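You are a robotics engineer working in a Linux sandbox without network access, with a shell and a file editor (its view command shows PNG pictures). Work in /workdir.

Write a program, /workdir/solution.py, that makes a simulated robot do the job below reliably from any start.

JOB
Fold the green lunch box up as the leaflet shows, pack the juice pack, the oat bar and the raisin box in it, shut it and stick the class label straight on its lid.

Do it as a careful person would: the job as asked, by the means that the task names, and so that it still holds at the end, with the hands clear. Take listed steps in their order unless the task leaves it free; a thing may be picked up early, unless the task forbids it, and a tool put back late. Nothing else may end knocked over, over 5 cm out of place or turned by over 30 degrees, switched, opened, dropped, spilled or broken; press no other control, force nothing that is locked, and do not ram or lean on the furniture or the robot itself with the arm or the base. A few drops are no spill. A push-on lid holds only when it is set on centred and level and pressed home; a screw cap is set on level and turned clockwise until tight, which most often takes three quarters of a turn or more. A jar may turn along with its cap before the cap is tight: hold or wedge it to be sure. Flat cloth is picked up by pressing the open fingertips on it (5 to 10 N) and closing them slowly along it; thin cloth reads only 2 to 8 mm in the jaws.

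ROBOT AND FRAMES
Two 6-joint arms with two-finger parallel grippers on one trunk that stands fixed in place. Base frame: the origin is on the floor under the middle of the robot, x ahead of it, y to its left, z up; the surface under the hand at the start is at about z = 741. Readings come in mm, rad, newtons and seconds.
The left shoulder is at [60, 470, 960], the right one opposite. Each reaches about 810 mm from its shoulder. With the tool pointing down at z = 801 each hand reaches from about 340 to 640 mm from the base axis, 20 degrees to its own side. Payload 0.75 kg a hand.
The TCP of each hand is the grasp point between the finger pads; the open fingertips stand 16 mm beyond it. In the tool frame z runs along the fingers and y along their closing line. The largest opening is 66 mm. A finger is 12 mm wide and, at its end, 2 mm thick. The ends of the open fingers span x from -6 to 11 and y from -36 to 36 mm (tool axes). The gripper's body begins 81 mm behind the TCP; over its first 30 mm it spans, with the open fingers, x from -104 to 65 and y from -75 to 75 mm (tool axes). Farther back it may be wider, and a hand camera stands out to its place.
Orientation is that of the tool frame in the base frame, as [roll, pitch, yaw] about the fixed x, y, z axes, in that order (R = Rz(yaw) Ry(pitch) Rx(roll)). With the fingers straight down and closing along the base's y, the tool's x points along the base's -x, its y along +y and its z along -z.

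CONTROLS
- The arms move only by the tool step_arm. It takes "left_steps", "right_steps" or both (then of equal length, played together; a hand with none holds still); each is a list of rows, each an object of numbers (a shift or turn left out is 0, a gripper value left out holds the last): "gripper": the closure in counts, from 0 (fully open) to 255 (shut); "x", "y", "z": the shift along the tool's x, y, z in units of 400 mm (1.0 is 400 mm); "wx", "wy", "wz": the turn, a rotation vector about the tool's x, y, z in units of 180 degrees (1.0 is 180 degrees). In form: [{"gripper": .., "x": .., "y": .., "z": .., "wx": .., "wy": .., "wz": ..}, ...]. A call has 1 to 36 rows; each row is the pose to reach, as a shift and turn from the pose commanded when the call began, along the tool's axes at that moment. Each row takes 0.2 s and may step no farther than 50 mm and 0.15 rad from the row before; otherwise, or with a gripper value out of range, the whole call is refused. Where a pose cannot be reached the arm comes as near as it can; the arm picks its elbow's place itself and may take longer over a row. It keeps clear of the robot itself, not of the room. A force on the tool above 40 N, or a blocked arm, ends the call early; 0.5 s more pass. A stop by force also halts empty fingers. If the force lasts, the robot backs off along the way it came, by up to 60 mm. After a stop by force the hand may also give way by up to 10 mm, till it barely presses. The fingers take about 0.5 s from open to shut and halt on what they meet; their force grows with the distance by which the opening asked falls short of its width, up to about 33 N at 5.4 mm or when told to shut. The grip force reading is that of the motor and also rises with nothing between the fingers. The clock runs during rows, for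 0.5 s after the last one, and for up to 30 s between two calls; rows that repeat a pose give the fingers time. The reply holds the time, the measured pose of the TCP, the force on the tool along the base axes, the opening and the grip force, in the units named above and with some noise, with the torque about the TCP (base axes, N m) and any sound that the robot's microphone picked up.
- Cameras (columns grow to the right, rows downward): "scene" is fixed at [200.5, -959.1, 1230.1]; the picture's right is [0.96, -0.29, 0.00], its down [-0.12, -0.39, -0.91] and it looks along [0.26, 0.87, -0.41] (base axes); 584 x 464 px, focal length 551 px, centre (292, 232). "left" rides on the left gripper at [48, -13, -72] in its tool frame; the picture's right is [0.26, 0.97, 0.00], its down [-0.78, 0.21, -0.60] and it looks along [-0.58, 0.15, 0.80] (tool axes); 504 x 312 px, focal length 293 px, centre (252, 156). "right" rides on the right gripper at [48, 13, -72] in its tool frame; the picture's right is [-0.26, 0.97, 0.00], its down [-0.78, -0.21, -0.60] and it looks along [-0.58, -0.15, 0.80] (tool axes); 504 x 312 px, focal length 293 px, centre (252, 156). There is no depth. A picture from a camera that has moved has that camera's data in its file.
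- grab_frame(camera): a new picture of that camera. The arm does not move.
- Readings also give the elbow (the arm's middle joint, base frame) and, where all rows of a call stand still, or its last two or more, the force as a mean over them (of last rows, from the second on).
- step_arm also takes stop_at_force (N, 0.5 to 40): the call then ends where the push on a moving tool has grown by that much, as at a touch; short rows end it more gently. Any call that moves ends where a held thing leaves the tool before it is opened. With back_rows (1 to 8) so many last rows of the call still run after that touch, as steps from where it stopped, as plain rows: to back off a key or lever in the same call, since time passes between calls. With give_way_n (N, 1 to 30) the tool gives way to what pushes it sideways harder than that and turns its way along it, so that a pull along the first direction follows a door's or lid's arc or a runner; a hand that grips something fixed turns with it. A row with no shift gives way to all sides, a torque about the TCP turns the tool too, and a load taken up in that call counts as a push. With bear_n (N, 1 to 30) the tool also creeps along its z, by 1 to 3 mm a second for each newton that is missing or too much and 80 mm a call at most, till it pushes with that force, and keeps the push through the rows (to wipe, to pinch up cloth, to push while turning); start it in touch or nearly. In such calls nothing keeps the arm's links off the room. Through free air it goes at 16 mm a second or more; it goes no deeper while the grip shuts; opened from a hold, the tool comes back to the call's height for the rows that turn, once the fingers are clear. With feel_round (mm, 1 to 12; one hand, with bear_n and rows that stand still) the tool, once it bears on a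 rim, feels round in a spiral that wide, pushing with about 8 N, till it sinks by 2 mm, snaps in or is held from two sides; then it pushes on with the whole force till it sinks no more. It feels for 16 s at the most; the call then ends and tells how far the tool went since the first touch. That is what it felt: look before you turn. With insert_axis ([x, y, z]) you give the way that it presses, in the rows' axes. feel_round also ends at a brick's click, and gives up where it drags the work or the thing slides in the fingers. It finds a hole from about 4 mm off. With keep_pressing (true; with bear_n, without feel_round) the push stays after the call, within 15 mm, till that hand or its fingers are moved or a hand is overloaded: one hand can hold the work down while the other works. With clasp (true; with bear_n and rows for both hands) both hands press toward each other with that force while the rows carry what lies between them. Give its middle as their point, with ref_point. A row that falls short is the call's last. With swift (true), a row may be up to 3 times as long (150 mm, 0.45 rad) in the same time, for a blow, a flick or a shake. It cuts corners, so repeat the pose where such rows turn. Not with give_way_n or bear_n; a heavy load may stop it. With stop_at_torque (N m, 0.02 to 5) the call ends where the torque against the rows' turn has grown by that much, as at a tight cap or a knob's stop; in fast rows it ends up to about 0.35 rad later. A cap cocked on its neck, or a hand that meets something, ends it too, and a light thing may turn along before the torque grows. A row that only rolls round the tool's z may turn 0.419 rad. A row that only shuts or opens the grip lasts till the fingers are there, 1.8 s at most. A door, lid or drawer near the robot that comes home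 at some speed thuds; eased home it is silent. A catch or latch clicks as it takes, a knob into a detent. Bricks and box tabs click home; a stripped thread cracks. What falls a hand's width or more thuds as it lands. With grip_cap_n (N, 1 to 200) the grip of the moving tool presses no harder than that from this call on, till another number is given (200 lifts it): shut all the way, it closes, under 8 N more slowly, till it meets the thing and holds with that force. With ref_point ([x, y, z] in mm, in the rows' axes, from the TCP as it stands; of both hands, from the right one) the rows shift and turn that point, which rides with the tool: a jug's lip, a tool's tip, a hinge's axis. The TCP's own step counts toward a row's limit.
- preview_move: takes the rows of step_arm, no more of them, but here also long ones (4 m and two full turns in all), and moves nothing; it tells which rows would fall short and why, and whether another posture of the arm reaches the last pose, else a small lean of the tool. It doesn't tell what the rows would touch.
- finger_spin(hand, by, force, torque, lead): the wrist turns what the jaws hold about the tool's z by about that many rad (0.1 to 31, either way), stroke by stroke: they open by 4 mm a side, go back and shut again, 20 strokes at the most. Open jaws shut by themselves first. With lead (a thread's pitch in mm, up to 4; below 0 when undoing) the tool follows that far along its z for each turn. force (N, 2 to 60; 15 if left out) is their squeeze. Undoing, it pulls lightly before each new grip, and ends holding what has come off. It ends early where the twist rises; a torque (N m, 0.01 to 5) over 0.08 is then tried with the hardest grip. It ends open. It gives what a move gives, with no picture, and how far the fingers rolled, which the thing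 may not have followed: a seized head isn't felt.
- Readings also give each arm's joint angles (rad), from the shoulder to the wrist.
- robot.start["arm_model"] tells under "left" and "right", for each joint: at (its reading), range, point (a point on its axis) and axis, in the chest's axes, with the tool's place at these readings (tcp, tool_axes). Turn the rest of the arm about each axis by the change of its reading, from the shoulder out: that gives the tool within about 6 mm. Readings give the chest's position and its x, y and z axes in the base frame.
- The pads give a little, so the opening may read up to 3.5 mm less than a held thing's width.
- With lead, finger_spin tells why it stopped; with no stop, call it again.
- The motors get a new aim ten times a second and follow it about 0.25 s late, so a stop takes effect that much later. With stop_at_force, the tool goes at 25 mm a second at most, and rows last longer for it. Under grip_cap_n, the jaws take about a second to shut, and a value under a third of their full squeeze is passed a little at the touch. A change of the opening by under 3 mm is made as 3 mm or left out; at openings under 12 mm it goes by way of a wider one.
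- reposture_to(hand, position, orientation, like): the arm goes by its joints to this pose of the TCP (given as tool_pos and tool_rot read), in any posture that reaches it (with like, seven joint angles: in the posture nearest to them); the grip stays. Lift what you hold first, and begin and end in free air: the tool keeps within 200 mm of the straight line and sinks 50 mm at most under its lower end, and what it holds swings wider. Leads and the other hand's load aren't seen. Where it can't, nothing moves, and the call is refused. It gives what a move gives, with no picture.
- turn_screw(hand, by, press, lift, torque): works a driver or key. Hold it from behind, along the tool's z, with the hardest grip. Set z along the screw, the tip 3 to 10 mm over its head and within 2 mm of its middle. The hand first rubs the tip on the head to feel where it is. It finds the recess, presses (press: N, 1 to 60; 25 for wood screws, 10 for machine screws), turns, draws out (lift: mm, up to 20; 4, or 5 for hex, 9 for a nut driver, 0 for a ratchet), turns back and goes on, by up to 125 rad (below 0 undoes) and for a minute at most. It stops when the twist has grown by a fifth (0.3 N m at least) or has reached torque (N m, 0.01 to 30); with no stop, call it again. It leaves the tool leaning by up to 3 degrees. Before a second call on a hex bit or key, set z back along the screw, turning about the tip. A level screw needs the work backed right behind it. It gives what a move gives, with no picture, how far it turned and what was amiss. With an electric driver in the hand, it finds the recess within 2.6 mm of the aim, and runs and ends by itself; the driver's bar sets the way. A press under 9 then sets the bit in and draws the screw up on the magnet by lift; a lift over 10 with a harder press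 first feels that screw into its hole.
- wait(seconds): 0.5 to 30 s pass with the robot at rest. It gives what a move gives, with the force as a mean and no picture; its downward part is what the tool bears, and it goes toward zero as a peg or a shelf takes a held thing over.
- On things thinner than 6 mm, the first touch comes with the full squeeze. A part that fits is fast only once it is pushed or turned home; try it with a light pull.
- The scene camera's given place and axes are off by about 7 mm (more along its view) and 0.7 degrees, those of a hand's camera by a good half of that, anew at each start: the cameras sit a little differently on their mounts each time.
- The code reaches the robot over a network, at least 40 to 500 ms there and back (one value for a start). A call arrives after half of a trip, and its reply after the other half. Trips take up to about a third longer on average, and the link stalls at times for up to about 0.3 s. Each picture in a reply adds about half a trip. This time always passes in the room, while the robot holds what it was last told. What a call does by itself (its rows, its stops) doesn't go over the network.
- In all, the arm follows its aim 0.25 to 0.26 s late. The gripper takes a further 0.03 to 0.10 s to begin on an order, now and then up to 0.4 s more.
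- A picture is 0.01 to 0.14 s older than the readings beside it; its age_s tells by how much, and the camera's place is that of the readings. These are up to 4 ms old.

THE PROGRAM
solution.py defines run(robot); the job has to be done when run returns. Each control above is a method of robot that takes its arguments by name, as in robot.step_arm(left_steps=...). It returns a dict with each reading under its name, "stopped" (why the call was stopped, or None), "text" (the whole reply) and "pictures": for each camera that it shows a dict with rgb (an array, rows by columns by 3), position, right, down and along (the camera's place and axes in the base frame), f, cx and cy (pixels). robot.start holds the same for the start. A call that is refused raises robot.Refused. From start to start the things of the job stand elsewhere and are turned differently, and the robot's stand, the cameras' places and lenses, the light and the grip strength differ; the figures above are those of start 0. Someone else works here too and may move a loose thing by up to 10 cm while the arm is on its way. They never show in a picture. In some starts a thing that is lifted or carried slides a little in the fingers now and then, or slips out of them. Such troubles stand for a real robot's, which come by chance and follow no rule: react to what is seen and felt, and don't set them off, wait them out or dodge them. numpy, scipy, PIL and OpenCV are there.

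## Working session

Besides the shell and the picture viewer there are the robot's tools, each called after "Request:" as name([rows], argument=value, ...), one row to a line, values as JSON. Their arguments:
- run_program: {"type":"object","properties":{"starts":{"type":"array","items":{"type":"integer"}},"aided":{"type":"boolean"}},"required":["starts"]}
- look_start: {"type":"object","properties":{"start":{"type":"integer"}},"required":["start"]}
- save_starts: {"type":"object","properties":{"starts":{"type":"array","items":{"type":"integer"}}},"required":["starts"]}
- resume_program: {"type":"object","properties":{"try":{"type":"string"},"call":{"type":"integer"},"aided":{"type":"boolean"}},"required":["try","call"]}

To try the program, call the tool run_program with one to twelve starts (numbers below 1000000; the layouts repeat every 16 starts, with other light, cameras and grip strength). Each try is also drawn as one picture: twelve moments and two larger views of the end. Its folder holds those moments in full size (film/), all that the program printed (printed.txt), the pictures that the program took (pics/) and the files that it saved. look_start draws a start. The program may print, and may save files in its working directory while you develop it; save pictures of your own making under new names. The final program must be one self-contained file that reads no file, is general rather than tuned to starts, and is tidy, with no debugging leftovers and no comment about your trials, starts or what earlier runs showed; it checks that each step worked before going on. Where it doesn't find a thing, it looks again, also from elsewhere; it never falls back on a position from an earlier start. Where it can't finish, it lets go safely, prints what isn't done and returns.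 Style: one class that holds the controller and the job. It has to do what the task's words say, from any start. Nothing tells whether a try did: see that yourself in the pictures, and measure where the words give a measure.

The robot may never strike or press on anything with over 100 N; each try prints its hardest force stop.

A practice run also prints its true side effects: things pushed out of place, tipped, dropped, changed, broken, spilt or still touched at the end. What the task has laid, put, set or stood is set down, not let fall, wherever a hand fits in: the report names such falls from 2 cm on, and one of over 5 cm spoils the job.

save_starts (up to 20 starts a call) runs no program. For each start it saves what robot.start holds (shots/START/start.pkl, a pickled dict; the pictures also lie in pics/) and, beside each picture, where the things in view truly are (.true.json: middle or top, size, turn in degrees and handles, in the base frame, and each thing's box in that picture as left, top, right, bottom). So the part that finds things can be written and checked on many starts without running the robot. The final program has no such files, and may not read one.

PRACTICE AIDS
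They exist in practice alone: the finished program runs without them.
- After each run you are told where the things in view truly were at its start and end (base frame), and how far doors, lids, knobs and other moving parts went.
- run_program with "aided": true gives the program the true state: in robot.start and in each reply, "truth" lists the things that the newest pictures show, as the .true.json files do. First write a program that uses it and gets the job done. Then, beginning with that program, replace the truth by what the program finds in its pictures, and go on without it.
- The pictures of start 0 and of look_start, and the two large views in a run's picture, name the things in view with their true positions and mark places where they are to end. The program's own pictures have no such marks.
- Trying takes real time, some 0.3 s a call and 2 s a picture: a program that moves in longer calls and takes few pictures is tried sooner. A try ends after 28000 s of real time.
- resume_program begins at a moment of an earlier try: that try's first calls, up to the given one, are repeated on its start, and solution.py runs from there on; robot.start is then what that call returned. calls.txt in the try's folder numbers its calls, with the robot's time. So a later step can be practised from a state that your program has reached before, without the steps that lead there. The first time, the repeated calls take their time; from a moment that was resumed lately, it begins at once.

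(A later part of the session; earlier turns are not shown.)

View /tmp/m.png

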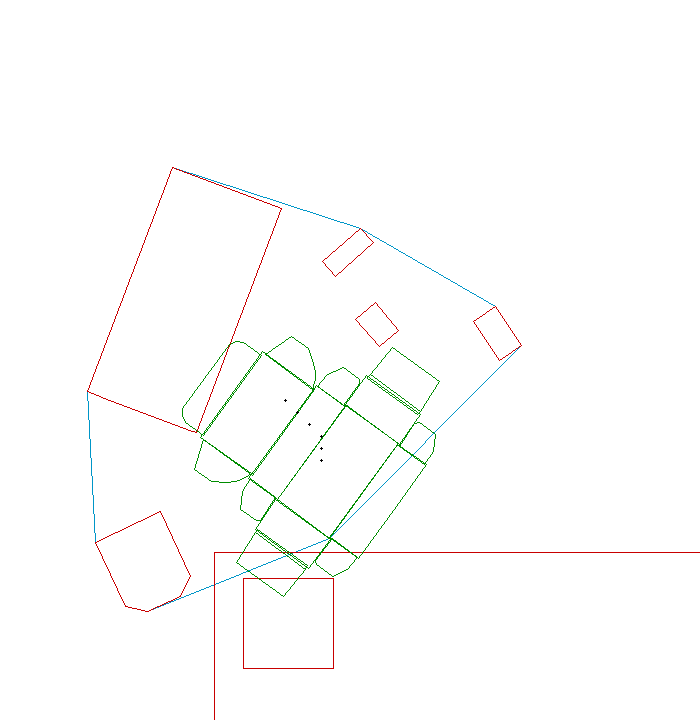

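```bash
cd /workdir/dev; cat src/50_survey.py; cat > /tmp/a.py <<'E'
exec(open('/workdir/dev/core.py').read())
R=Replay('118_start8'); ims=[]
for k in (10,12):
    vs=R.load(k); j=R.j; j.state=R.o['after']; v=[v for v in vs if v.camera=='scene'][0]
    im=overlay(j,v); t=j.things['leaflet']
    cv2.polylines(im,[np.int32(2*j.project(v,apply(t.pose,LEAFLET)))],True,(255,0,0)); ims.append(im[100:700,500:])
sheet(ims,2)
E
python3 /tmp/a.py
```

```text
    # ---- Finding the things ----

    def wake(self):
        """Raises both hands; this also tells exactly what pose they are commanded to."""
        for hand in HANDS:
            self.reposture(hand, self.read_joints(hand) - vec(0, 0.15, 0, 0, 0, 0))

    def calibrate(self, hand):
        """Looks at the blank from many postures, which shows the arm's joint offsets."""
        home, seen = bearing(SHOULDER[hand] - self.state[:3]), 0
        for spot, side, rise, distance, roll in (((0, 50), 0, 65, 330, 0), ((-120, 0), 70, 45, 200, -1.2), ((-90, 140), 160, 65, 180, -2.6),
                                                 ((110, 110), 0, 80, 170, -2.6), ((130, -50), -90, 45, 180, 0), ((-110, -80), -70, 45, 170, 1.4),
                                                 ((120, 60), 90, 70, 170, 2.6), ((-120, 70), 0, 50, 170, 1.2)):
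            toward = vec(cos(home + side) * cos(rise), sin(home + side) * cos(rise), sin(rise))
            with contextlib.suppress(Setback):
                view = self.look(apply(self.footing(), vec(*spot, 0)), toward, distance, hand=hand, roll=roll)
                seen += self.observe([view], scales=(8, 5, 2.5, 1, 1)) or not seen and self.find_box([view, self.snap('scene')])
        if seen < 4:
            raise Setback('the blank cannot be made out')

    def coverage(self, view, sums, points, poses):
        """For each pose of the points, the votes within their outline; sums holds the votes added up along each row."""
        pixels = np.float32(self.project(view, points @ poses[:, :3, :3].transpose(0, 2, 1) + poses[:, None, :3, 3]) + (0.5, 1))
        top, bottom = np.clip([pixels[..., 1].min(1), pixels[..., 1].max(1)], 0, len(sums) - 1)
        rows = np.linspace(top, bottom, 129)[1::2]
        (x0, y0), (x1, y1) = (pixels[:, ends].T[:, :, None] for ends in np.triu_indices(len(points), 1))
        share = (rows - y0) / np.where(y0 == y1, 1e-6, y1 - y0)
        columns, crossed = np.clip(x0 + share * (x1 - x0), 0, sums.shape[1] - 1), np.abs(share - 0.5) <= 0.5
        right = columns.max(0, where=crossed, initial=0)
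        left = np.minimum(columns.min(0, where=crossed, initial=np.inf), right)
        return (self.sample(sums, np.dstack([right, rows])) - self.sample(sums, np.dstack([left, rows]))).mean(0) * (bottom - top)

    def locate(self, clues, guess, spans):
        """The level pose near a guess (x, y, yaw, z) that covers most votes, and their sum. A clue is (view, votes, points)."""
        clues = [(view, np.cumsum(np.pad(np.float32(votes), 1), axis=1), points) for view, votes, points in clues]
        best = np.array([guess], float)
        for count, narrowing in [(1200, 1)] + [(200, 0.25 * 0.7 ** i) for i in range(12)]:
            trials = best[self.random.integers(len(best), size=count)] + narrowing * self.random.uniform(-1, 1, (count, 4)) * spans
            poses = standing(trials, trials[:, 3])
            scores = sum(self.coverage(*clue, poses) for clue in clues)
            best = trials[np.argsort(-scores)[:20]]
        return poses[scores.argmax()], scores.max()

    def blobs(self, view, mask, height):
        """The patches of a mask that lie near the robot if they are at this height: place, area and pixels, the largest first."""
        _, marks, sizes, middles = cv2.connectedComponentsWithStats(np.uint8(mask))
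        found = []
        for i in 1 + np.flatnonzero(sizes[1:, 4] > 8):
            place, right, below = self.on_level(view, middles[i] + [(0, 0), (1, 0), (0, 1)], height)
            if min(norm(place - shoulder) for shoulder in SHOULDER.values()) < 900:
                found.append(SimpleNamespace(place=place, area=sizes[i, 4] * norm(np.cross(right - place, below - place)), mask=marks == i))
        return sorted(found, key=lambda blob: -blob.area)

    def in_sight(self, view, height, without=()):
        """The pixels in which nothing known hides this level."""
        rows, columns = view.card.shape
        pixels = np.dstack(np.meshgrid(np.arange(1.5, columns, 4), np.arange(1.5, rows, 4)))
        points = self.on_level(view, pixels, height).reshape(-1, 3)
        covered = self.screened(view, points, without=without) | self.hidden(self.eye(view)[0][:3, 3], points, self.box_bodies(), 3)
        return cv2.resize(np.uint8(covered.reshape(pixels.shape[:2])), (columns, rows), interpolation=cv2.INTER_NEAREST) == 0

    @staticmethod
    def standing_out(image, size):
        """Votes for what is brighter than its surroundings."""
        level = np.log(image + 10)
        return np.clip((level - cv2.GaussianBlur(level, (0, 0), size)) / 0.15, -1, 1)

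    def find_leaflet(self, view):
        """Seeks a large bright board with green pictures on it."""
        paper, seen = self.wiped(view.rgb.mean(2), 31), self.in_sight(view, self.state[TABLE], self.things)
        pictures = view.card * seen * (paper > np.percentile(paper, 70))
        if (pictures > 0.2).sum() < 100:
            return False
        level = np.median(paper[pictures > 0.2])
        votes = self.standing_out(paper, 6) + 3 * pictures + np.clip(4 * (paper / level - 0.8), -1, 0) - 0.05
        clues = [(view, np.where(seen, votes, -0.2), LEAFLET)]
        pose, _ = max((self.locate(clues, (*(self.state[:2] + polar(350, a)), a, self.state[TABLE]), (130, 130, 45, 0))
                       for a in range(-120, 121, 30)), key=lambda fit: fit[1])
        self.things['leaflet'] = SimpleNamespace(body=solid(np.vstack([LEAFLET - 8 * X, LEAFLET * (1.2, 1, 0)]) * (1, 1.05, 1), 14), pose=pose)
        return True

    @staticmethod
    def wiped(image, size):
        """The image with dark print up to this size wiped off it."""
        return cv2.morphologyEx(image, cv2.MORPH_CLOSE, cv2.getStructuringElement(cv2.MORPH_ELLIPSE, [int(size / 2) * 2 + 1] * 2))

    @staticmethod
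    def nearest_hand(place):
        return min(HANDS, key=lambda hand: norm(place - SHOULDER[hand]))

    def find(self, view, name, near, reach):
        """Notes where the view shows a thing, if it does. Less of it need show where it is known to be."""
        likeness, pose = self.glimpse(view, name, near, reach)
        known = name in self.things and norm((self.things[name].pose - pose)[:2, 3]) < 8
        if likeness < (0.4 if known else 0.62) or name == 'feeder' and norm(pose[:2, 3] - self.state[:2]) < 80:
            return False
        if name in FOOD:
            self.things[name] = SimpleNamespace(body=block(FOOD[name]), pose=shift(-FOOD[name][2] / 2 * Z) @ pose)
        else:
            self.things[name] = SimpleNamespace(body=solid(np.vstack([FEEDER, LABEL])), pose=pose)
        return True

    def seek(self, name):
        """Looks for a thing with a hand camera: where it was, where a picture hints at it, and then farther and farther round."""
        places = [self.under(self.things[name].pose)] if name in self.things else []
        places.append(self.under(self.glimpse(self.snap('scene'), name, self.middle, 550)[1]))
        round_about = [self.middle + (*polar(radius, a), 0) for radius, step in ((220, 60), (400, 24)) for a in range(0, 360, step)]
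        places += sorted((place for place in round_about if self.gap(self.room_bodies(FOOD), place[None] + 70 * Z) > 20),
                         key=lambda place: norm(place - places[0]))
        tried = []
        while places and len(tried) < 30:
            place = places.pop(0)
            with contextlib.suppress(Setback):
                view = self.look(place + 40 * Z, Z, 290, hand=self.nearest_hand(place))
                tried.append(place)
                self.things.pop(name, None)
                if self.find(view, name, place, 70):
                    return
                likeness, pose = self.glimpse(view, name, place, 300)
                if likeness > 0.4 and norm(tried - self.under(pose), axis=1).min() > 50:
                    places.insert(0, self.under(pose))
        raise Setback(f'the {name} is not to be seen')

    def survey(self):
        """Finds all things, and takes the table to be the area that they span."""
        self.wake()
        view = self.snap('scene')
        self.find_box([view])
        self.find_leaflet(view)
        for hand in HANDS:
            self.park(hand)
        view = self.snap('scene')
        self.find_box([view])
        self.find_leaflet(view)
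        self.middle = self.state[:3].copy()
        self.seek('feeder')
        for name in FOOD:
            self.find(view, name, self.middle, 550)
        self.workers = [hand for hand in HANDS if norm(self.middle - SHOULDER[hand]) < 830]
        for hand in self.workers:
            self.calibrate(hand)
        self.find_leaflet(view)
        self.middle = self.state[:3].copy()
        for name in [*FOOD, 'feeder']:
            self.seek(name)
        self.widen_table(np.vstack([apply(pose, body.corners) for body, pose in self.room_bodies()[1:] + self.box_bodies()[:1]]))

    @staticmethod
    def painted(name, xs, ys, flank):
        """A thing's print on a grid, with the side that shows beside it as far as flank."""
        ground, top, *details = [(*patch, ORIGIN) for patch in PRINTS[name]]
        sides = [(*top[:3], 0.7 * vec(*top[3]), share * flank) for share in (1, 0.5)]
        image = np.zeros((len(ys), len(xs), 3)) + ground[3]
        for half, low, high, colour, (x, y, _) in sides + [top] + details:
            inside = np.minimum.outer(np.minimum(ys - y - low, high - ys + y), half - np.abs(xs - x))
            image += np.clip(inside / max(xs[1] - xs[0], 3) + 0.5, 0, 1)[..., None] * (colour - image)
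        return np.float32(image)

    def match_print(self, view, name, top, reach, step):
        """The best likeness of a thing's print within reach of a pose of its top, without turning it, and the pose there."""
        half, low, high, _ = PRINTS[name][0]
        xs, ys, margin = np.arange(-half, half, step), np.arange(low, high, step), int(reach / step)
        eye = apply(inv(top), self.eye(view)[0][:3, 3])
        cells = corners((0, 20), (0, 20), (0,))
        warp = cv2.getPerspectiveTransform(np.float32(self.project(view, apply(top, cells * step + (-half, low, 0)))),
                                           np.float32(cells[:, :2] + margin))
        images = (cv2.warpPerspective(view.rgb, warp, (len(xs) + 2 * margin, len(ys) + 2 * margin)),
                  self.painted(name, xs, ys, FOOD.get(name, ORIGIN)[2] * eye / eye[2]))
        images = [cv2.transform(image, np.eye(3) - (1 if name in FOOD else 0.85) / 3) for image in images]
        strength = cv2.matchTemplate(*images, cv2.TM_CCOEFF) / cv2.matchTemplate(images[1], images[1], cv2.TM_CCOEFF)
        likeness = cv2.matchTemplate(*images, cv2.TM_CCOEFF_NORMED) * np.abs(strength) / np.hypot(strength, 0.1)
        _, best, _, place = cv2.minMaxLoc(likeness)
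        return best, top @ shift(step * vec(place[0] - margin, place[1] - margin, 0))

    def glimpse(self, view, name, near, reach):
        """The likeness and the pose of the top of what looks most like a thing, standing on the level of near and within reach of it."""
        top = shift(near + HEIGHTS[name] * Z)
        for span, step, yaws in ((reach, 3, np.arange(0, 360, 12)), (12, 1, np.arange(-8, 9, 2)), (2, 0.5, np.arange(-1, 1.1, 0.5))):
            likeness, top = max((self.match_print(view, name, top @ turn(Z, yaw), span, step) for yaw in yaws), key=lambda fit: fit[0])
        return likeness, top

    def under(self, pose):
        """The place on the table under a pose."""
        return np.r_[pose[:2, 3], self.state[TABLE]]

    def find_box(self, views):
        """Tries the box at every turn on the largest green patch of the first view."""
        for blob in self.blobs(views[0], views[0].vote > 0, self.state[TABLE])[:1]:
            self.loosen(slide=60, bend=0)
            guesses = []
            for yaw in range(0, 360, 40):
                self.state = self.search(views, self.placed((*blob.place[:2], yaw)), 200, np.arange(-15, 16, 10))
                guesses.append(self.fit(views, self.state, (8, 5, 2.5), self.panels)[0])
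            self.state = self.placed(max(guesses, key=lambda guess: self.likeness(views, guess))[PLACE])
        return self.observe(views)
```

View /tmp/m.png

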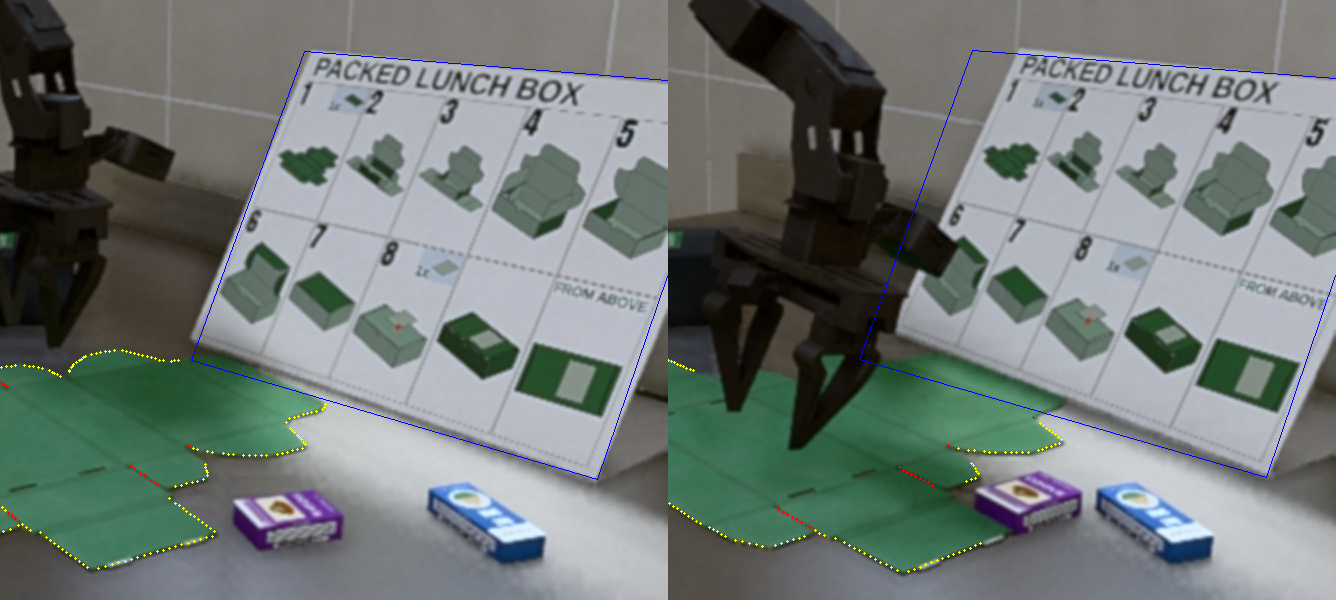

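```bash
cd /workdir/dev; cat > /tmp/a.py <<'E'
exec(open('/workdir/dev/core.py').read())
ims=[]
for r in ['118_start%d'%i for i in (2,8,9,10,11,12,14,15)]+['115_start%d'%i for i in (3,7,13)]+['113_start0']:
    R=Replay(r); j=R.j
    k=next(i for i,o in enumerate(R.log['obs']) if i>3 and len(o['views'])==2); R.load(k); j.state=R.o['after']; v=R.view(*R.log['obs'][1]['views'][0])
    t=j.things['leaflet']; u=j.project(v,apply(t.pose,LEAFLET)); im=np.uint8(np.clip(v.rgb,0,255))[...,::-1].copy()
    lo=np.maximum(u.min(0)-20,0).astype(int); hi=np.minimum(u.max(0)+20,(584,464)).astype(int); K=320/max(hi-lo)
    im=cv2.resize(im[lo[1]:hi[1],lo[0]:hi[0]],None,fx=K,fy=K,interpolation=cv2.INTER_CUBIC); cv2.polylines(im,[np.int32((u-lo+.5)*K)],True,(0,0,255)); ims.append(im)
    print(r,t.pose[:2,3].round(),round(bearing(t.pose[:,0])),'gap',round(j.gap([(t.body,t.pose)],j.cloud(j.box_bodies()),200)), 'in box', apply(inv(j.footing()),t.pose[:3,3]).round())
sheet(ims,4)
E
python3 /tmp/a.py
```

```text
118_start2 [489. 715.] 65 gap 93 in box [ 68. 388.  -0.]
118_start8 [568. 559.] 69 gap 0 in box [104. 289.   0.]
118_start9 [714.  66.] 31 gap 89 in box [-166.  335.   -0.]
118_start10 [422. 920.] 40 gap 57 in box [ 87. 343.   0.]
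118_start11 [714. -52.] -1 gap 46 in box [ 78. 332.  -0.]
118_start12 [697. 235.] 26 gap 0 in box [144. 247.   0.]
118_start14 [ 863. -130.] -26 gap 85 in box [-70. 379.   0.]
118_start15 [619. 176.] 30 gap 65 in box [304.  47.   0.]
115_start3 [640.  98.] 12 gap 33 in box [160. 257.  -0.]
115_start7 [715.  51.] -4 gap 121 in box [-372.  -65.    0.]
115_start13 [737. -52.] -10 gap 165 in box [  59. -318.   -0.]
113_start0 [ 716. -227.] 7 gap 58 in box [262. 271.  -0.]
```

View /tmp/m.png

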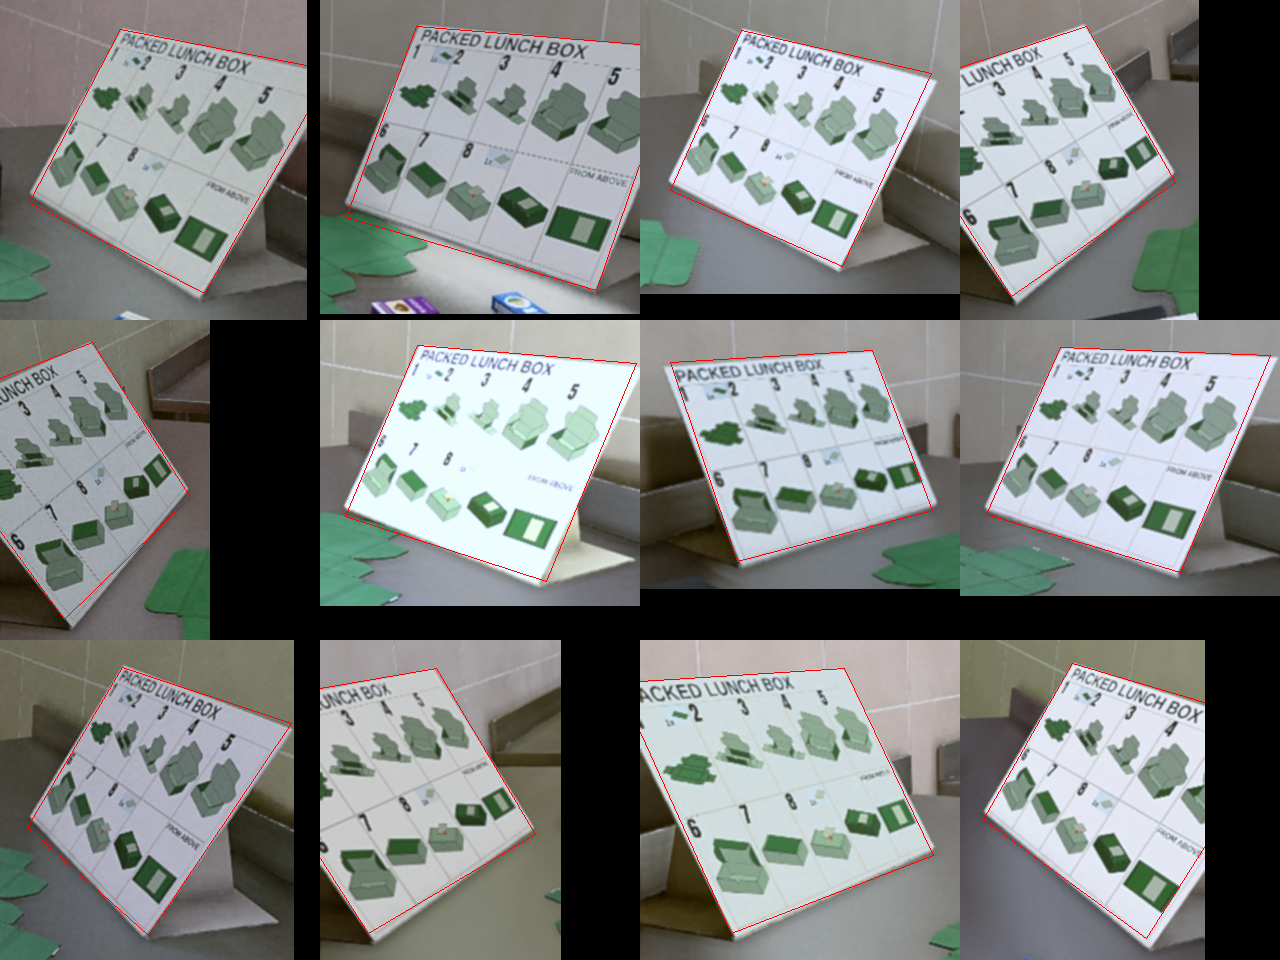

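```bash
cd /workdir/dev; python3 ed.py hidden screened; cat > /tmp/b.py <<'E'
exec(open('/workdir/dev/core.py').read())
ims=[]
for r in ['118_start%d'%i for i in (8,12)]:
    R=Replay(r); j=R.j
    k=next(i for i,o in enumerate(R.log['obs']) if i>3 and len(o['views'])==2); R.load(k); j.state=R.o['after']; v=R.view(*R.log['obs'][1]['views'][0])
    L=j.locate; got=[]
    def loc(c,*a): got.append(c); r=L(c,*a); print(r[0][:2,3].round(),round(bearing(r[0][:,0])),round(r[1]),end='; '); return r
    j.locate=loc; j.find_leaflet(v); print()
    vo=got[0][0][1]; im=cv2.cvtColor(np.uint8(np.clip(128+64*vo,0,255)),8); u=j.project(v,apply(j.things['leaflet'].pose,LEAFLET)); cv2.polylines(im,[np.int32(u+.5)],True,(0,0,255)); ims.append(cv2.resize(im[30:330,250:],None,fx=1.7,fy=1.7))
sheet(ims,2)
E
python3 /tmp/b.py
```

```text
    @staticmethod
    def hidden(eye, points, bodies, margin=0.0):
        """Which of the points lie behind one of the bodies, grown by a margin."""
        result = np.zeros(len(points), bool)
        for body, pose in bodies:
            normals = body.planes[:, :3] @ pose[:3, :3].T
            height = (normals @ (eye - pose[:3, 3]) + body.planes[:, 3] - margin)[:, None]
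            rate = normals @ (points - eye).T
            crossing = -height / np.where(rate == 0, 1e-9, rate)
            enter = np.where(rate < 0, crossing, 0).max(0, initial=0)
            result |= enter < np.where(rate >= 0, crossing, 1).min(0, initial=1)
        return result

    def screened(self, view, points, state=None, without=()):
        """Which points the robot or the other things may hide in this view."""
        state = self.state if state is None else state
        eye = self.eye(view, state)[0][:3, 3]
        result = self.hidden(eye, points, self.room_bodies(without), 4)
        for hand in HANDS:
            q = view.joints[hand] + np.radians(state[BLOCK[hand]:][:6])
            bodies = self.arm_bodies(hand, q, view.widths[hand])
            if hand == view.camera:
                result |= self.hidden(eye, points, bodies[6:], 2.5)
            else:
                result |= self.hidden(eye, points, bodies + [(self.pedestal, shift(SHOULDER[hand]))], 8)
        return result

[  4. 103.] -136 0; [222. -46.] -138 0; [644. 262.] -18 1135; [598. 406.] -45 3876; [564. 454.] 62 6888; [568. 558.] 69 7257; [568. 558.] 69 7255; [515. 635.] 58 5895; [ 31. 702.] -162 -2628; 
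[  58. -227.] -159 0; [585.  55.] -67 4056; [638. 109.] -74 6418; [717. 221.] -81 7993; [697. 235.] 26 10084; [697. 235.] 26 10082; [755. 312.] 33 8670; [484. 678.] 169 -680; [311. 554.] -174 0; 
```

View /tmp/m.png

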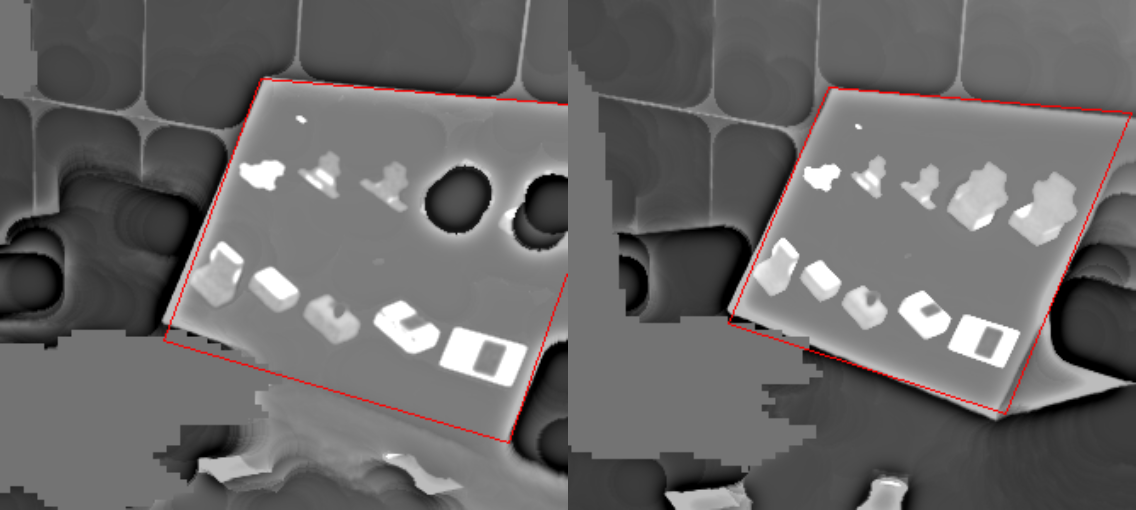

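```bash
cd /workdir/dev; cat > _e.py <<'E'
from ed import *
rep('''        clues = [(view, np.where(seen, votes, -0.2), LEAFLET)]''','''        clues = [(view, np.where(seen, votes, np.where(view.vote > 0, -3, -0.2)), LEAFLET)]''')
E
python3 _e.py; cat > /tmp/b.py <<'E'
exec(open('/workdir/dev/core.py').read())
from scipy.optimize import minimize
D=[]
for r in ['118_start%d'%i for i in (2,8,9,10,11,12,14,15)]+['115_start%d'%i for i in (3,7,13)]+['113_start0']:
    R=Replay(r); j=R.j
    k=next(i for i,o in enumerate(R.log['obs']) if i>3 and len(o['views'])==2); R.load(k); j.state=R.o['after']; v=R.view(*R.log['obs'][1]['views'][0])
    got=[]; p=j.things['leaflet'].pose
    def loc(c,*a): got.append(c); return p,0
    j.locate=loc; j.find_leaflet(v); sums=np.cumsum(np.pad(np.float32(got[0][0][1]),1),axis=1)
    def shape(w,l,a,z): return np.array([(0,w,z),(0,-w,z),(l*sin(a),-w,z+l*cos(a)),(l*sin(a),w,z+l*cos(a))])
    f=lambda x,s,j=j,v=v,sums=sums:-j.coverage(v,sums,shape(*s),standing(x[None],j.state[TABLE]))[0]
    D.append([f,vec(*p[:2,3],bearing(p[:,0])),j,r])
def tot(s,show=False):
    T=0
    for d in D:
        m=minimize(d[0],d[1],args=(s,),method='Nelder-Mead',options=dict(initial_simplex=d[1]+np.vstack([[0,0,0],np.diag([10,10,5])]),xatol=.3,fatol=2)); T+=m.fun
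        if show:
            j=d[2]; print(d[3],m.x.round(),(m.x-d[1]).round(),round(j.gap([(j.things['leaflet'].body,standing(m.x[None],j.state[TABLE])[0])],j.cloud(j.box_bodies()),200)))
    return T
s0=vec(190,310,30,0); print(tot(s0,True))
m=minimize(tot,s0,method='Nelder-Mead',options=dict(initial_simplex=s0+np.vstack([[0]*4,np.diag([5,-10,2,5])]),xatol=.5,fatol=10,maxfev=90)); print(m.x,m.fun); tot(m.x,True)
E
python3 /tmp/b.py
```

```text
118_start2 [490. 714.  65.] [ 0. -0. -0.] 93
118_start8 [569. 583.  71.] [ 1. 24.  1.] 0
118_start9 [714.  65.  31.] [-1. -1. -0.] 87
118_start10 [422. 921.  40.] [-0.  0.  0.] 57
118_start11 [713. -52.  -1.] [-1.  0.  0.] 45
118_start12 [701. 240.  26.] [ 3.  4. -0.] 0
118_start14 [ 862. -129.  -26.] [-1.  1. -0.] 85
118_start15 [619. 176.  30.] [-0. -0.  0.] 64
115_start3 [639.  96.  12.] [-1. -2. -0.] 32
115_start7 [716.  51.  -3.] [0. 0. 0.] 122
115_start13 [737. -52. -10.] [ 0.  0. -0.] 165
113_start0 [ 715. -227.    7.] [-0.  0. -0.] 58
-89065.498046875
[211.49 304.13  30.04   3.16] -100324.24755859375
118_start2 [480. 721.  60.] [-9.  6. -5.] 92
118_start8 [557. 582.  62.] [-11.  23.  -7.] 0
118_start9 [710.  76.  25.] [-5. 10. -6.] 91
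118_start10 [429. 913.  46.] [ 6. -7.  6.] 57
118_start11 [710. -56.   5.] [-5. -4.  5.] 41
118_start12 [692. 249.  18.] [-5. 14. -7.] 0
118_start14 [ 855. -138.  -20.] [-8. -8.  6.] 80
118_start15 [614. 184.  24.] [-5.  8. -6.] 59
115_start3 [642. 112.   8.] [ 1. 14. -4.] 40
115_start7 [711.  47.   2.] [-4. -4.  6.] 115
115_start13 [734. -58.  -5.] [-4. -6.  5.] 155
113_start0 [ 715. -227.    3.] [-1. -1. -4.] 68
```

```bash
cd /workdir/dev; cat > _e.py <<'E'
from ed import *
rep('[(0, 190, 0), (0, -190, 0), (155, -190, 268), (155, 190, 268)], float','[(0, 211, 3), (0, -211, 3), (152, -211, 266), (152, 211, 266)], float')
rep('* (1, 1.05, 1), 14)','* (1, 1.02, 1), 14)')
rep('''    def room_map(self, bodies):
        """Gives a function that tells for many moves of some points roughly how far they keep from the bodies."""''','''    def room_map(self, cloud):
        """Gives a function that tells for many moves of some points roughly how far they keep from a cloud of others."""''')
rep("free[cells(np.eye(4)[None], self.cloud(bodies))] = False","free[cells(np.eye(4)[None], cloud)] = False")
rep("way = self.room_map([body for q in qs for body in self.arm_bodies(hand, q)])","way = self.room_map(self.cloud([body for q in qs for body in self.arm_bodies(hand, q)]))")
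rep('''        state, distance = self.state, self.room_map(self.room_bodies() + [(self.pedestal, shift(place)) for place in SHOULDER.values()])
''','''        room = self.cloud(self.room_bodies() + [(self.pedestal, shift(place)) for place in SHOULDER.values()])
        state, distance = self.state, self.room_map(room[cKDTree(self.cloud(self.box_bodies())).query(room)[0] > 20])
''')
E
python3 _e.py; python3 build.py 118_start10 s196 <<'E'
def test(j):
    j.verbose=1
    j.perform(j.T(j.turning_ear('right front ear'),hand=True))
E
```

```text
resume 118_start10 196
```

Request:
resume_program(try="118_start10", call=196, aided=true)

```text
start 10: the program ran to its end; ended at 490 s after 15 calls; force stops 0; side effects: none; picture: runs/119_start10/film.png
truly, at the start (base frame, mm): green lunch box middle [195.0, 639.0, 743.0], turned -23.0 degrees; juice pack middle [663.0, 507.0, 757.0], turned -70.0 degrees; green lunch box inside top [197.0, 642.0, 745.0], turned -23.0 degrees; oat bar middle [500.0, 650.0, 750.0], turned 118.0 degrees; raisin box middle [487.0, 450.0, 751.0], turned 134.0 degrees; class label middle [19.0, 917.0, 817.0], turned -7.0 degrees; green lunch box right front ear middle [272.0, 517.0, 743.0], turned to -0.0 degrees (shut 90.0, open 0.0); green lunch box right inner wall middle [371.0, 563.0, 743.0], turned to 0.0 degrees (shut 90.0, open 0.0); green lunch box right wall top middle [342.0, 576.0, 743.0], turned to 0.0 degrees (shut 90.0, open 0.0); green lunch box right outer wall middle [312.0, 588.0, 743.0], turned to -0.0 degrees (shut 90.0, open 0.0); green lunch box front wall middle [163.0, 563.0, 743.0], turned to 0.0 degrees (shut 90.0, open 0.0); green lunch box right back ear middle [337.0, 667.0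, 743.0], turned to 0.0 degrees (shut 90.0, open 0.0)
truly, at the end (base frame, mm): green lunch box middle [274.0, 630.0, 743.0], turned -35.0 degrees; juice pack middle [663.0, 507.0, 757.0], turned -70.0 degrees; green lunch box inside top [276.0, 633.0, 745.0], turned -35.0 degrees; oat bar middle [507.0, 653.0, 750.0], turned 122.0 degrees; raisin box middle [487.0, 450.0, 751.0], turned 134.0 degrees; class label middle [19.0, 917.0, 817.0], turned -7.0 degrees; green lunch box right front ear middle [335.0, 512.0, 770.0], turned to -3.0 degrees (shut 90.0, open 0.0); green lunch box right lid wing middle [404.0, 626.0, 853.0], turned to 0.2 degrees (shut 90.0, open 0.0); green lunch box right outer wall middle [377.0, 556.0, 743.0], turned to 0.0 degrees (shut 90.0, open 0.0); green lunch box right wall top middle [404.0, 537.0, 743.0], turned to 0.5 degrees (shut 90.0, open 0.0); green lunch box right back ear middle [404.0, 609.0, 770.0], turned to -1.2 degrees (shut 90.0, open 0.0); green lunch box right inner wall middle [430.0, 519.0, 744.0], turned to 0.7 degrees (shut 90.0, open 0.0); green lunch box front wall middle [239.0, 582.0, 771.0], turned to 79.5 degrees (shut 90.0, open 0.0); green lunch box lid middle [316.0, 689.0, 852.0], turned to -0.9 degrees (shut 90.0, open 0.0); green lunch box back wall middle [308.0, 678.0, 772.0], turned to 80.8 degrees (shut 90.0, open 0.0); green lunch box tuck flap middle [324.0, 700.0, 929.0], turned to -0.1 degrees (shut 90.0, open 0.0)
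truly, parts that move: green lunch box right front ear turns from 90 (shut) to 0 (open) degrees: -0 at the start, -14.4 to 68.1 on the way, -3 at the end; green lunch box right inner wall turns from 90 (shut) to 0 (open) degrees: 0 at the start, 0 to 1.2 on the way, 0.7 at the end; green lunch box right wall top turns from 90 (shut) to 0 (open) degrees: 0 at the start, 0 to 1.6 on the way, 0.5 at the end; green lunch box right outer wall turns from 90 (shut) to 0 (open) degrees: -0 at the start, -2 to 0.3 on the way, 0 at the end; green lunch box front wall turns from 90 (shut) to 0 (open) degrees: 0 at the start, 0 to 142 on the way, 79.5 at the end; green lunch box right back ear turns from 90 (shut) to 0 (open) degrees: 0 at the start, -1.2 to 0.3 on the way, -1.2 at the end; green lunch box back wall turns from 90 (shut) to 0 (open) degrees: -0 at the start, -0 to 139.9 on the way, 80.8 at the end; green lunch box left front ear turns from 90 (shut) to 0 (open) degrees: -0 at the start, -11.7 to -0 on the way, -1 at the end
```

```bash
cd /workdir/dev; ./o.sh xxx; grep -c . ../runs/119*/calls.txt; tail -12 ../runs/119*/calls.txt | tr '\n' ';'
```

```text
# 119_start10
obs0 199 sl ok 102/111 mv 1 0  | d[-10.   -6.7   0.3] 0.1 t0 ba=82 lid=-1 fl=-0 rfe=-2
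DO 196 t475 fold right front ear l 142 -5 1 @286 630 -35 r277/-70
  mv 200 err [1.7 1.9 2. ] F [-0.  0.  4.] w 30/30.0 0 p0
  > 202 t478 w30.0 p0 box -10 -7 0 0 fr=80 ba=81 lbe=8 lw=-10 rfe=-4
  mv 203 err [1.2 2.3 1.4] F [-1.  0.  3.] w 0/0.0 26 p0
  mv 206 err [-1.  -0.7 -1. ] F [-0. -0. -7.] w 50/49.9 0 p0
obs1 209 sl ok 103/109 mv 0 -0  | d[-10.   -7.1   0.3] 0.5 t0 fr=80 ba=81 lid=-1 fl=-0 rfe=-3
  = 211 t486 w49.9 p0 box -10 -7 0 0
== MARK end 211 t 486.1 cpu 2
211
200 478.5 s step_arm;201 478.8 s grab_frame;202 479.3 s grab_frame;203 482.4 s step_arm;204 482.7 s grab_frame;205 483.2 s grab_frame;206 486.1 s step_arm;207 486.5 s grab_frame;208 487.0 s grab_frame;209 487.5 s grab_frame;210 488.1 s grab_frame;211 489.4 s grab_frame;
```

```bash
cd /workdir/dev; python3 pv.py 119 2 1.1 199 202 205 201
```

```text
(no output)
```

View /tmp/m.png

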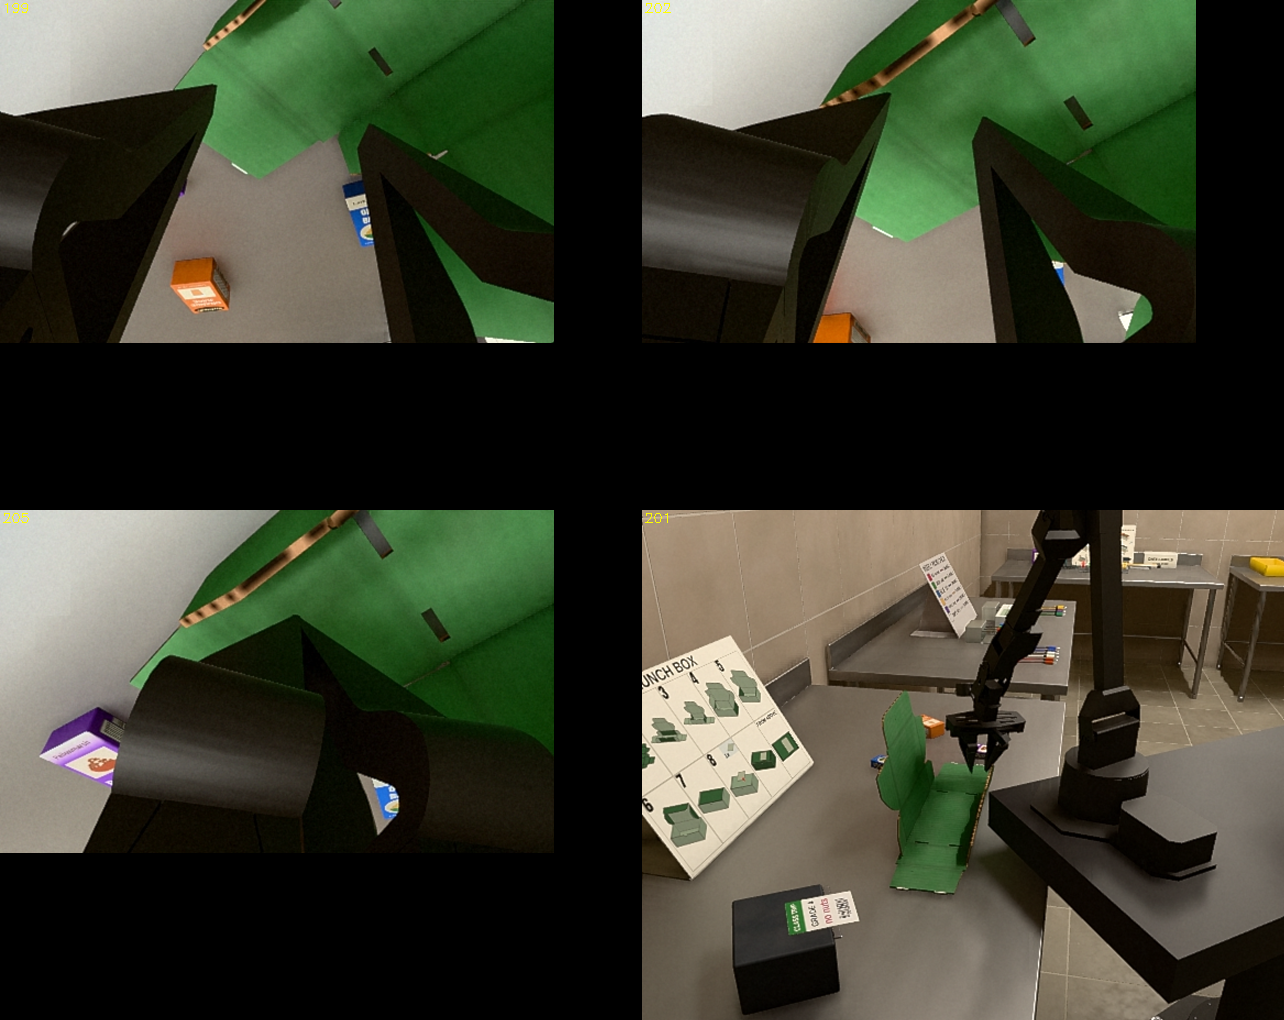

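```bash
cd /workdir/dev; python3 ed.py observe scan likeness agreement loosen edges match; cat so.py
```

```text
    def observe(self, views, doubts=None, scales=(5, 2.5, 1, 1)):
        """Updates the estimate from the views. The doubts give, for some creases, the largest angle that they may have."""
        doubts = doubts or {}
        steady = set(self.panels).difference(*map(self.carried_by, doubts))
        self.doubt(doubts)
        for lost in (False, True):
            state = self.state
            if lost:
                self.loosen(slide=40)
                state = self.search(views, state, 130, np.arange(-40, 41, 8))
            if doubts:
                state = self.fit(views, state, scales[:-1], steady)[0]
            for name in list(doubts) * min(len(doubts), 2):
                state = self.scan(views, state, name, doubts[name])
            state, covariance = self.fit(views, state, scales, self.panels)
            if self.explains(views, state, 0.3):
                for _ in range(2):
                    name, better = self.stray_crease(views, state)
                    if not name:
                        break
                    self.doubt([name])
                    state, covariance = self.fit(views, better, scales, self.panels)
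            if self.explains(views, state, 0.6):
                self.state, self.covariance = state, covariance
                return True
        return False

    def scan(self, views, state, name, most):
        """The guess with one crease at the angle that explains the views best."""
        angle = max(spread(0, most, 3), key=lambda angle: self.likeness(views, self.bent({name: angle}, state)) - 3 * abs(angle - self.angle(name)))
        return self.bent({name: angle}, state)

    def likeness(self, views, state):
        """How well a guess explains the views, by area and by edges."""
        return sum((view.vote * self.silhouette(view, state)).sum() + self.agreement(view, state, self.panels) @ (-25, 60)
                   for view in views)

    def agreement(self, view, state, names, tolerance=2.5):
        """The length of rim that should show, and how much of it does."""
        _, pixels, normals, weights, _ = self.edges(view, state, names)
        if not len(pixels):
            return np.zeros(2)
        offsets, clearness = self.match(view, pixels, normals, 1)
        weights = weights * (self.sample(view.rgb, (pixels - 3 * normals)[None])[0].max(1) > 35)
        return vec(weights.sum(), weights @ (np.clip(clearness / 0.25, 0, 1) * np.exp(-0.5 * (offsets / tolerance) ** 2)))

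    def loosen(self, slide=6.0, bend=2.0):
        """Allows for what a touch may have done to the box."""
        doubt = np.zeros(STATES)
        doubt[[BOX_X, BOX_Y, YAW]] = slide, slide, slide / 2
        doubt[TIPPED:CREASES.stop] = np.where(np.abs(self.state[TIPPED:CREASES.stop]) > 4, bend, bend / 2)
        doubt[[self.panels[name].index for name in self.locked_creases()]] = 0
        self.covariance += np.diag(doubt ** 2)

    def edges(self, view, state, names):
        """Points on those rims of the panels' green faces that stand out, with their pixels and normals in the picture.

        A fold stands out only in the box's outline; a cut rim does so too where its brown core shows.
        """
        eye = self.eye(view, state)[0][:3, 3]
        poses = self.panel_poses(state)
        parts = []
        for name in names:
            panel, pose = self.panels[name], poses[name]
            inside = apply(inv(pose), eye)[2] > CARD / 2
            folded = (np.abs(state[panel.creases]) > 45) & np.where(panel.creases == panel.index, not inside, name != 'floor')
            used = (panel.creases == 0) | folded
            cut, outward = panel.creases[used] == 0, panel.outward[used] @ pose[:3, :3].T
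            moved_by = np.zeros((used.sum(), STATES))
            moved_by[:, list(range(CREASES.start)) + panel.chain] = 1
            near, far = (apply(pose, panel.rim[used] + np.outer(cut & face, CARD * Z)) for face in (inside, not inside))
            parts.append((near, far, cut, outward, np.cross(outward, pose[:3, 2]), moved_by))
        points, far, cut, outward, along, moved_by = (np.concatenate(part) for part in zip(*parts))
        pixels, behind, inner, ahead = self.project(view, np.array([points, far, points - 25 * outward, points + along]), state)
        normals = unit(ahead - pixels)[:, ::-1] * (1, -1)
        depth = ((pixels - inner) * normals).sum(1)
        normals *= np.sign(depth)[:, None]
        distinct = self.sample(self.silhouette(view, state), (pixels + np.where(cut, 3.5, 2)[:, None] * normals)[None])[0] == 0
        distinct |= ((behind - pixels) * normals).sum(1) > 1.2
        kept = np.flatnonzero(distinct & self.in_picture(view, pixels) & (np.abs(depth) > 3) & (norm(points - eye, axis=1) > 45))
        both = np.vstack([points[kept], points[kept] - outward[kept] * 75 * cut[kept, None] / np.abs(depth[kept, None])])
        covered = self.hidden(eye, both + 0.5 * unit(eye - both), self.box_bodies(state)).reshape(2, -1).any(0)
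        kept = kept[~covered & ~self.screened(view, points[kept], state)]
        weights = np.minimum(1, norm(ahead - pixels, axis=1))
        return points[kept], pixels[kept], normals[kept], weights[kept], moved_by[kept]

    def match(self, view, pixels, normals, scale):
        """How far along each normal the green ends, and how clearly."""
        steps = np.arange(-8, 9)
        lines = pixels[:, None] + scale * steps[:, None] * normals[:, None]
        card = self.sample(view.card, lines)
        drop = (card[:, :-3] + card[:, 1:-2] - card[:, 2:-1] - card[:, 3:]) / 2 * self.in_picture(view, lines[:, 3:], 0)
        places = steps[1:-2] + 0.5
        if scale > 1:
            drop *= self.sample(view.vote, lines)[:, 3:] < -0.5
        best = (drop / (1 + (places / 5) ** 2)).argmax(1)
        offsets = places[best]
        if scale == 1:
            fall = np.maximum(-np.diff(self.sample(view.excess, lines)), 1e-3) ** 2
            fall *= np.abs(steps[1:] - 0.5 - offsets[:, None]) <= 2
            offsets = (fall * (steps[1:] - 0.5)).sum(1) / fall.sum(1)
        return scale * offsets, drop[np.arange(len(best)), best]

# so.py run obs... : overlay of the estimate (after) on the views of logged observations -> /tmp/m.png
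exec(open('/workdir/dev/core.py').read())
import os
ims=[]
for a in sys.argv[1:]:
    if not a.isdigit(): r=Replay(a); continue
    V=r.load(int(a)); st=r.o['after']
    for v in V:
        print(a,v.camera,r.j.agreement(v,st,r.j.panels)); ims.append(overlay(r.j,v,st,float(os.environ.get('K',1))))
sheet(ims,int(os.environ.get('C',2)))
```

```bash
cd /workdir/dev; python3 ed.py stray_crease doubt explains; cat > /tmp/b.py <<'E'
exec(open('/workdir/dev/core.py').read())
R=Replay('118_start10'); j=R.j; n='right front ear'; i=j.panels[n].index
print([(k,round(o['after'][i]),round(o['truth'][n]['now'])) for k,o in enumerate(R.log['obs']) if k>14])
V=R.load(33); st=R.o['after']
for a in range(-9,46,6): s=j.bent({n:a},st); print(a,[round(j.likeness([v],s)-j.likeness([v],st)) for v in V],[j.agreement(v,s,[n]).round() for v in V])
sheet([overlay(j,v,st,1.2) for v in V],2)
E
python3 /tmp/b.py
```

```text
    def stray_crease(self, views, state):
        """A crease that stands clearly elsewhere than a guess has it, or None, and the guess put right."""
        options = [(self.likeness(views, state) + 500, None, state)]
        for name in list(self.panels)[1:]:
            expected, found = sum(self.agreement(view, state, self.carried_by(name)) for view in views)
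            if found < 0.5 * expected - 3 and name not in self.locked_creases():
                better = self.scan(views, state, name, 105)
                if np.abs(better - state).max() > 8:
                    options.append((self.likeness(views, better), name, better))
        return max(options, key=lambda option: option[0])[1:]

    def doubt(self, names):
        for name in names:
            self.covariance[self.panels[name].index, self.panels[name].index] += 20 ** 2

    def explains(self, views, state, share):
        """Whether that share of the rims shows where a guess has them."""
        expected, found = sum(self.agreement(view, state, self.panels) for view in views)
        self.quality = (expected, found)
        return found > max(share * expected, 15)

[(15, 7, 4), (16, 5, 4), (17, 18, 16), (18, 17, 16), (19, 33, 32), (20, 33, 32), (21, 31, 32), (22, 32, 32), (23, 32, 32), (24, 32, 32), (25, 32, -3), (26, 32, -3), (27, 32, -3), (28, 32, -3), (29, 32, -3), (30, 32, -3), (31, 32, -2), (32, 32, -2), (33, 31, -3), (34, 30, -3), (35, 30, -3), (36, 29, -3), (37, 29, -3), (38, 29, -3), (39, 22, -3), (40, 20, -3), (41, 16, -3), (42, 15, -3), (43, 13, -3)]
-9 [-125, -835] [array([4., 1.]), array([11.,  0.])]
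-3 [-42, -343] [array([1., 0.]), array([12.,  3.])]
3 [23, -50] [array([0., 0.]), array([7., 0.])]
9 [9, -50] [array([0., 0.]), array([7., 0.])]
15 [-1, -75] [array([1., 1.]), array([8., 0.])]
21 [-5, -75] [array([1., 1.]), array([8., 0.])]
27 [-12, -75] [array([2., 1.]), array([8., 0.])]
33 [-11, 100] [array([2., 2.]), array([1., 0.])]
39 [-6, 125] [array([2., 2.]), array([0., 0.])]
45 [-12, 125] [array([3., 3.]), array([0., 0.])]
```

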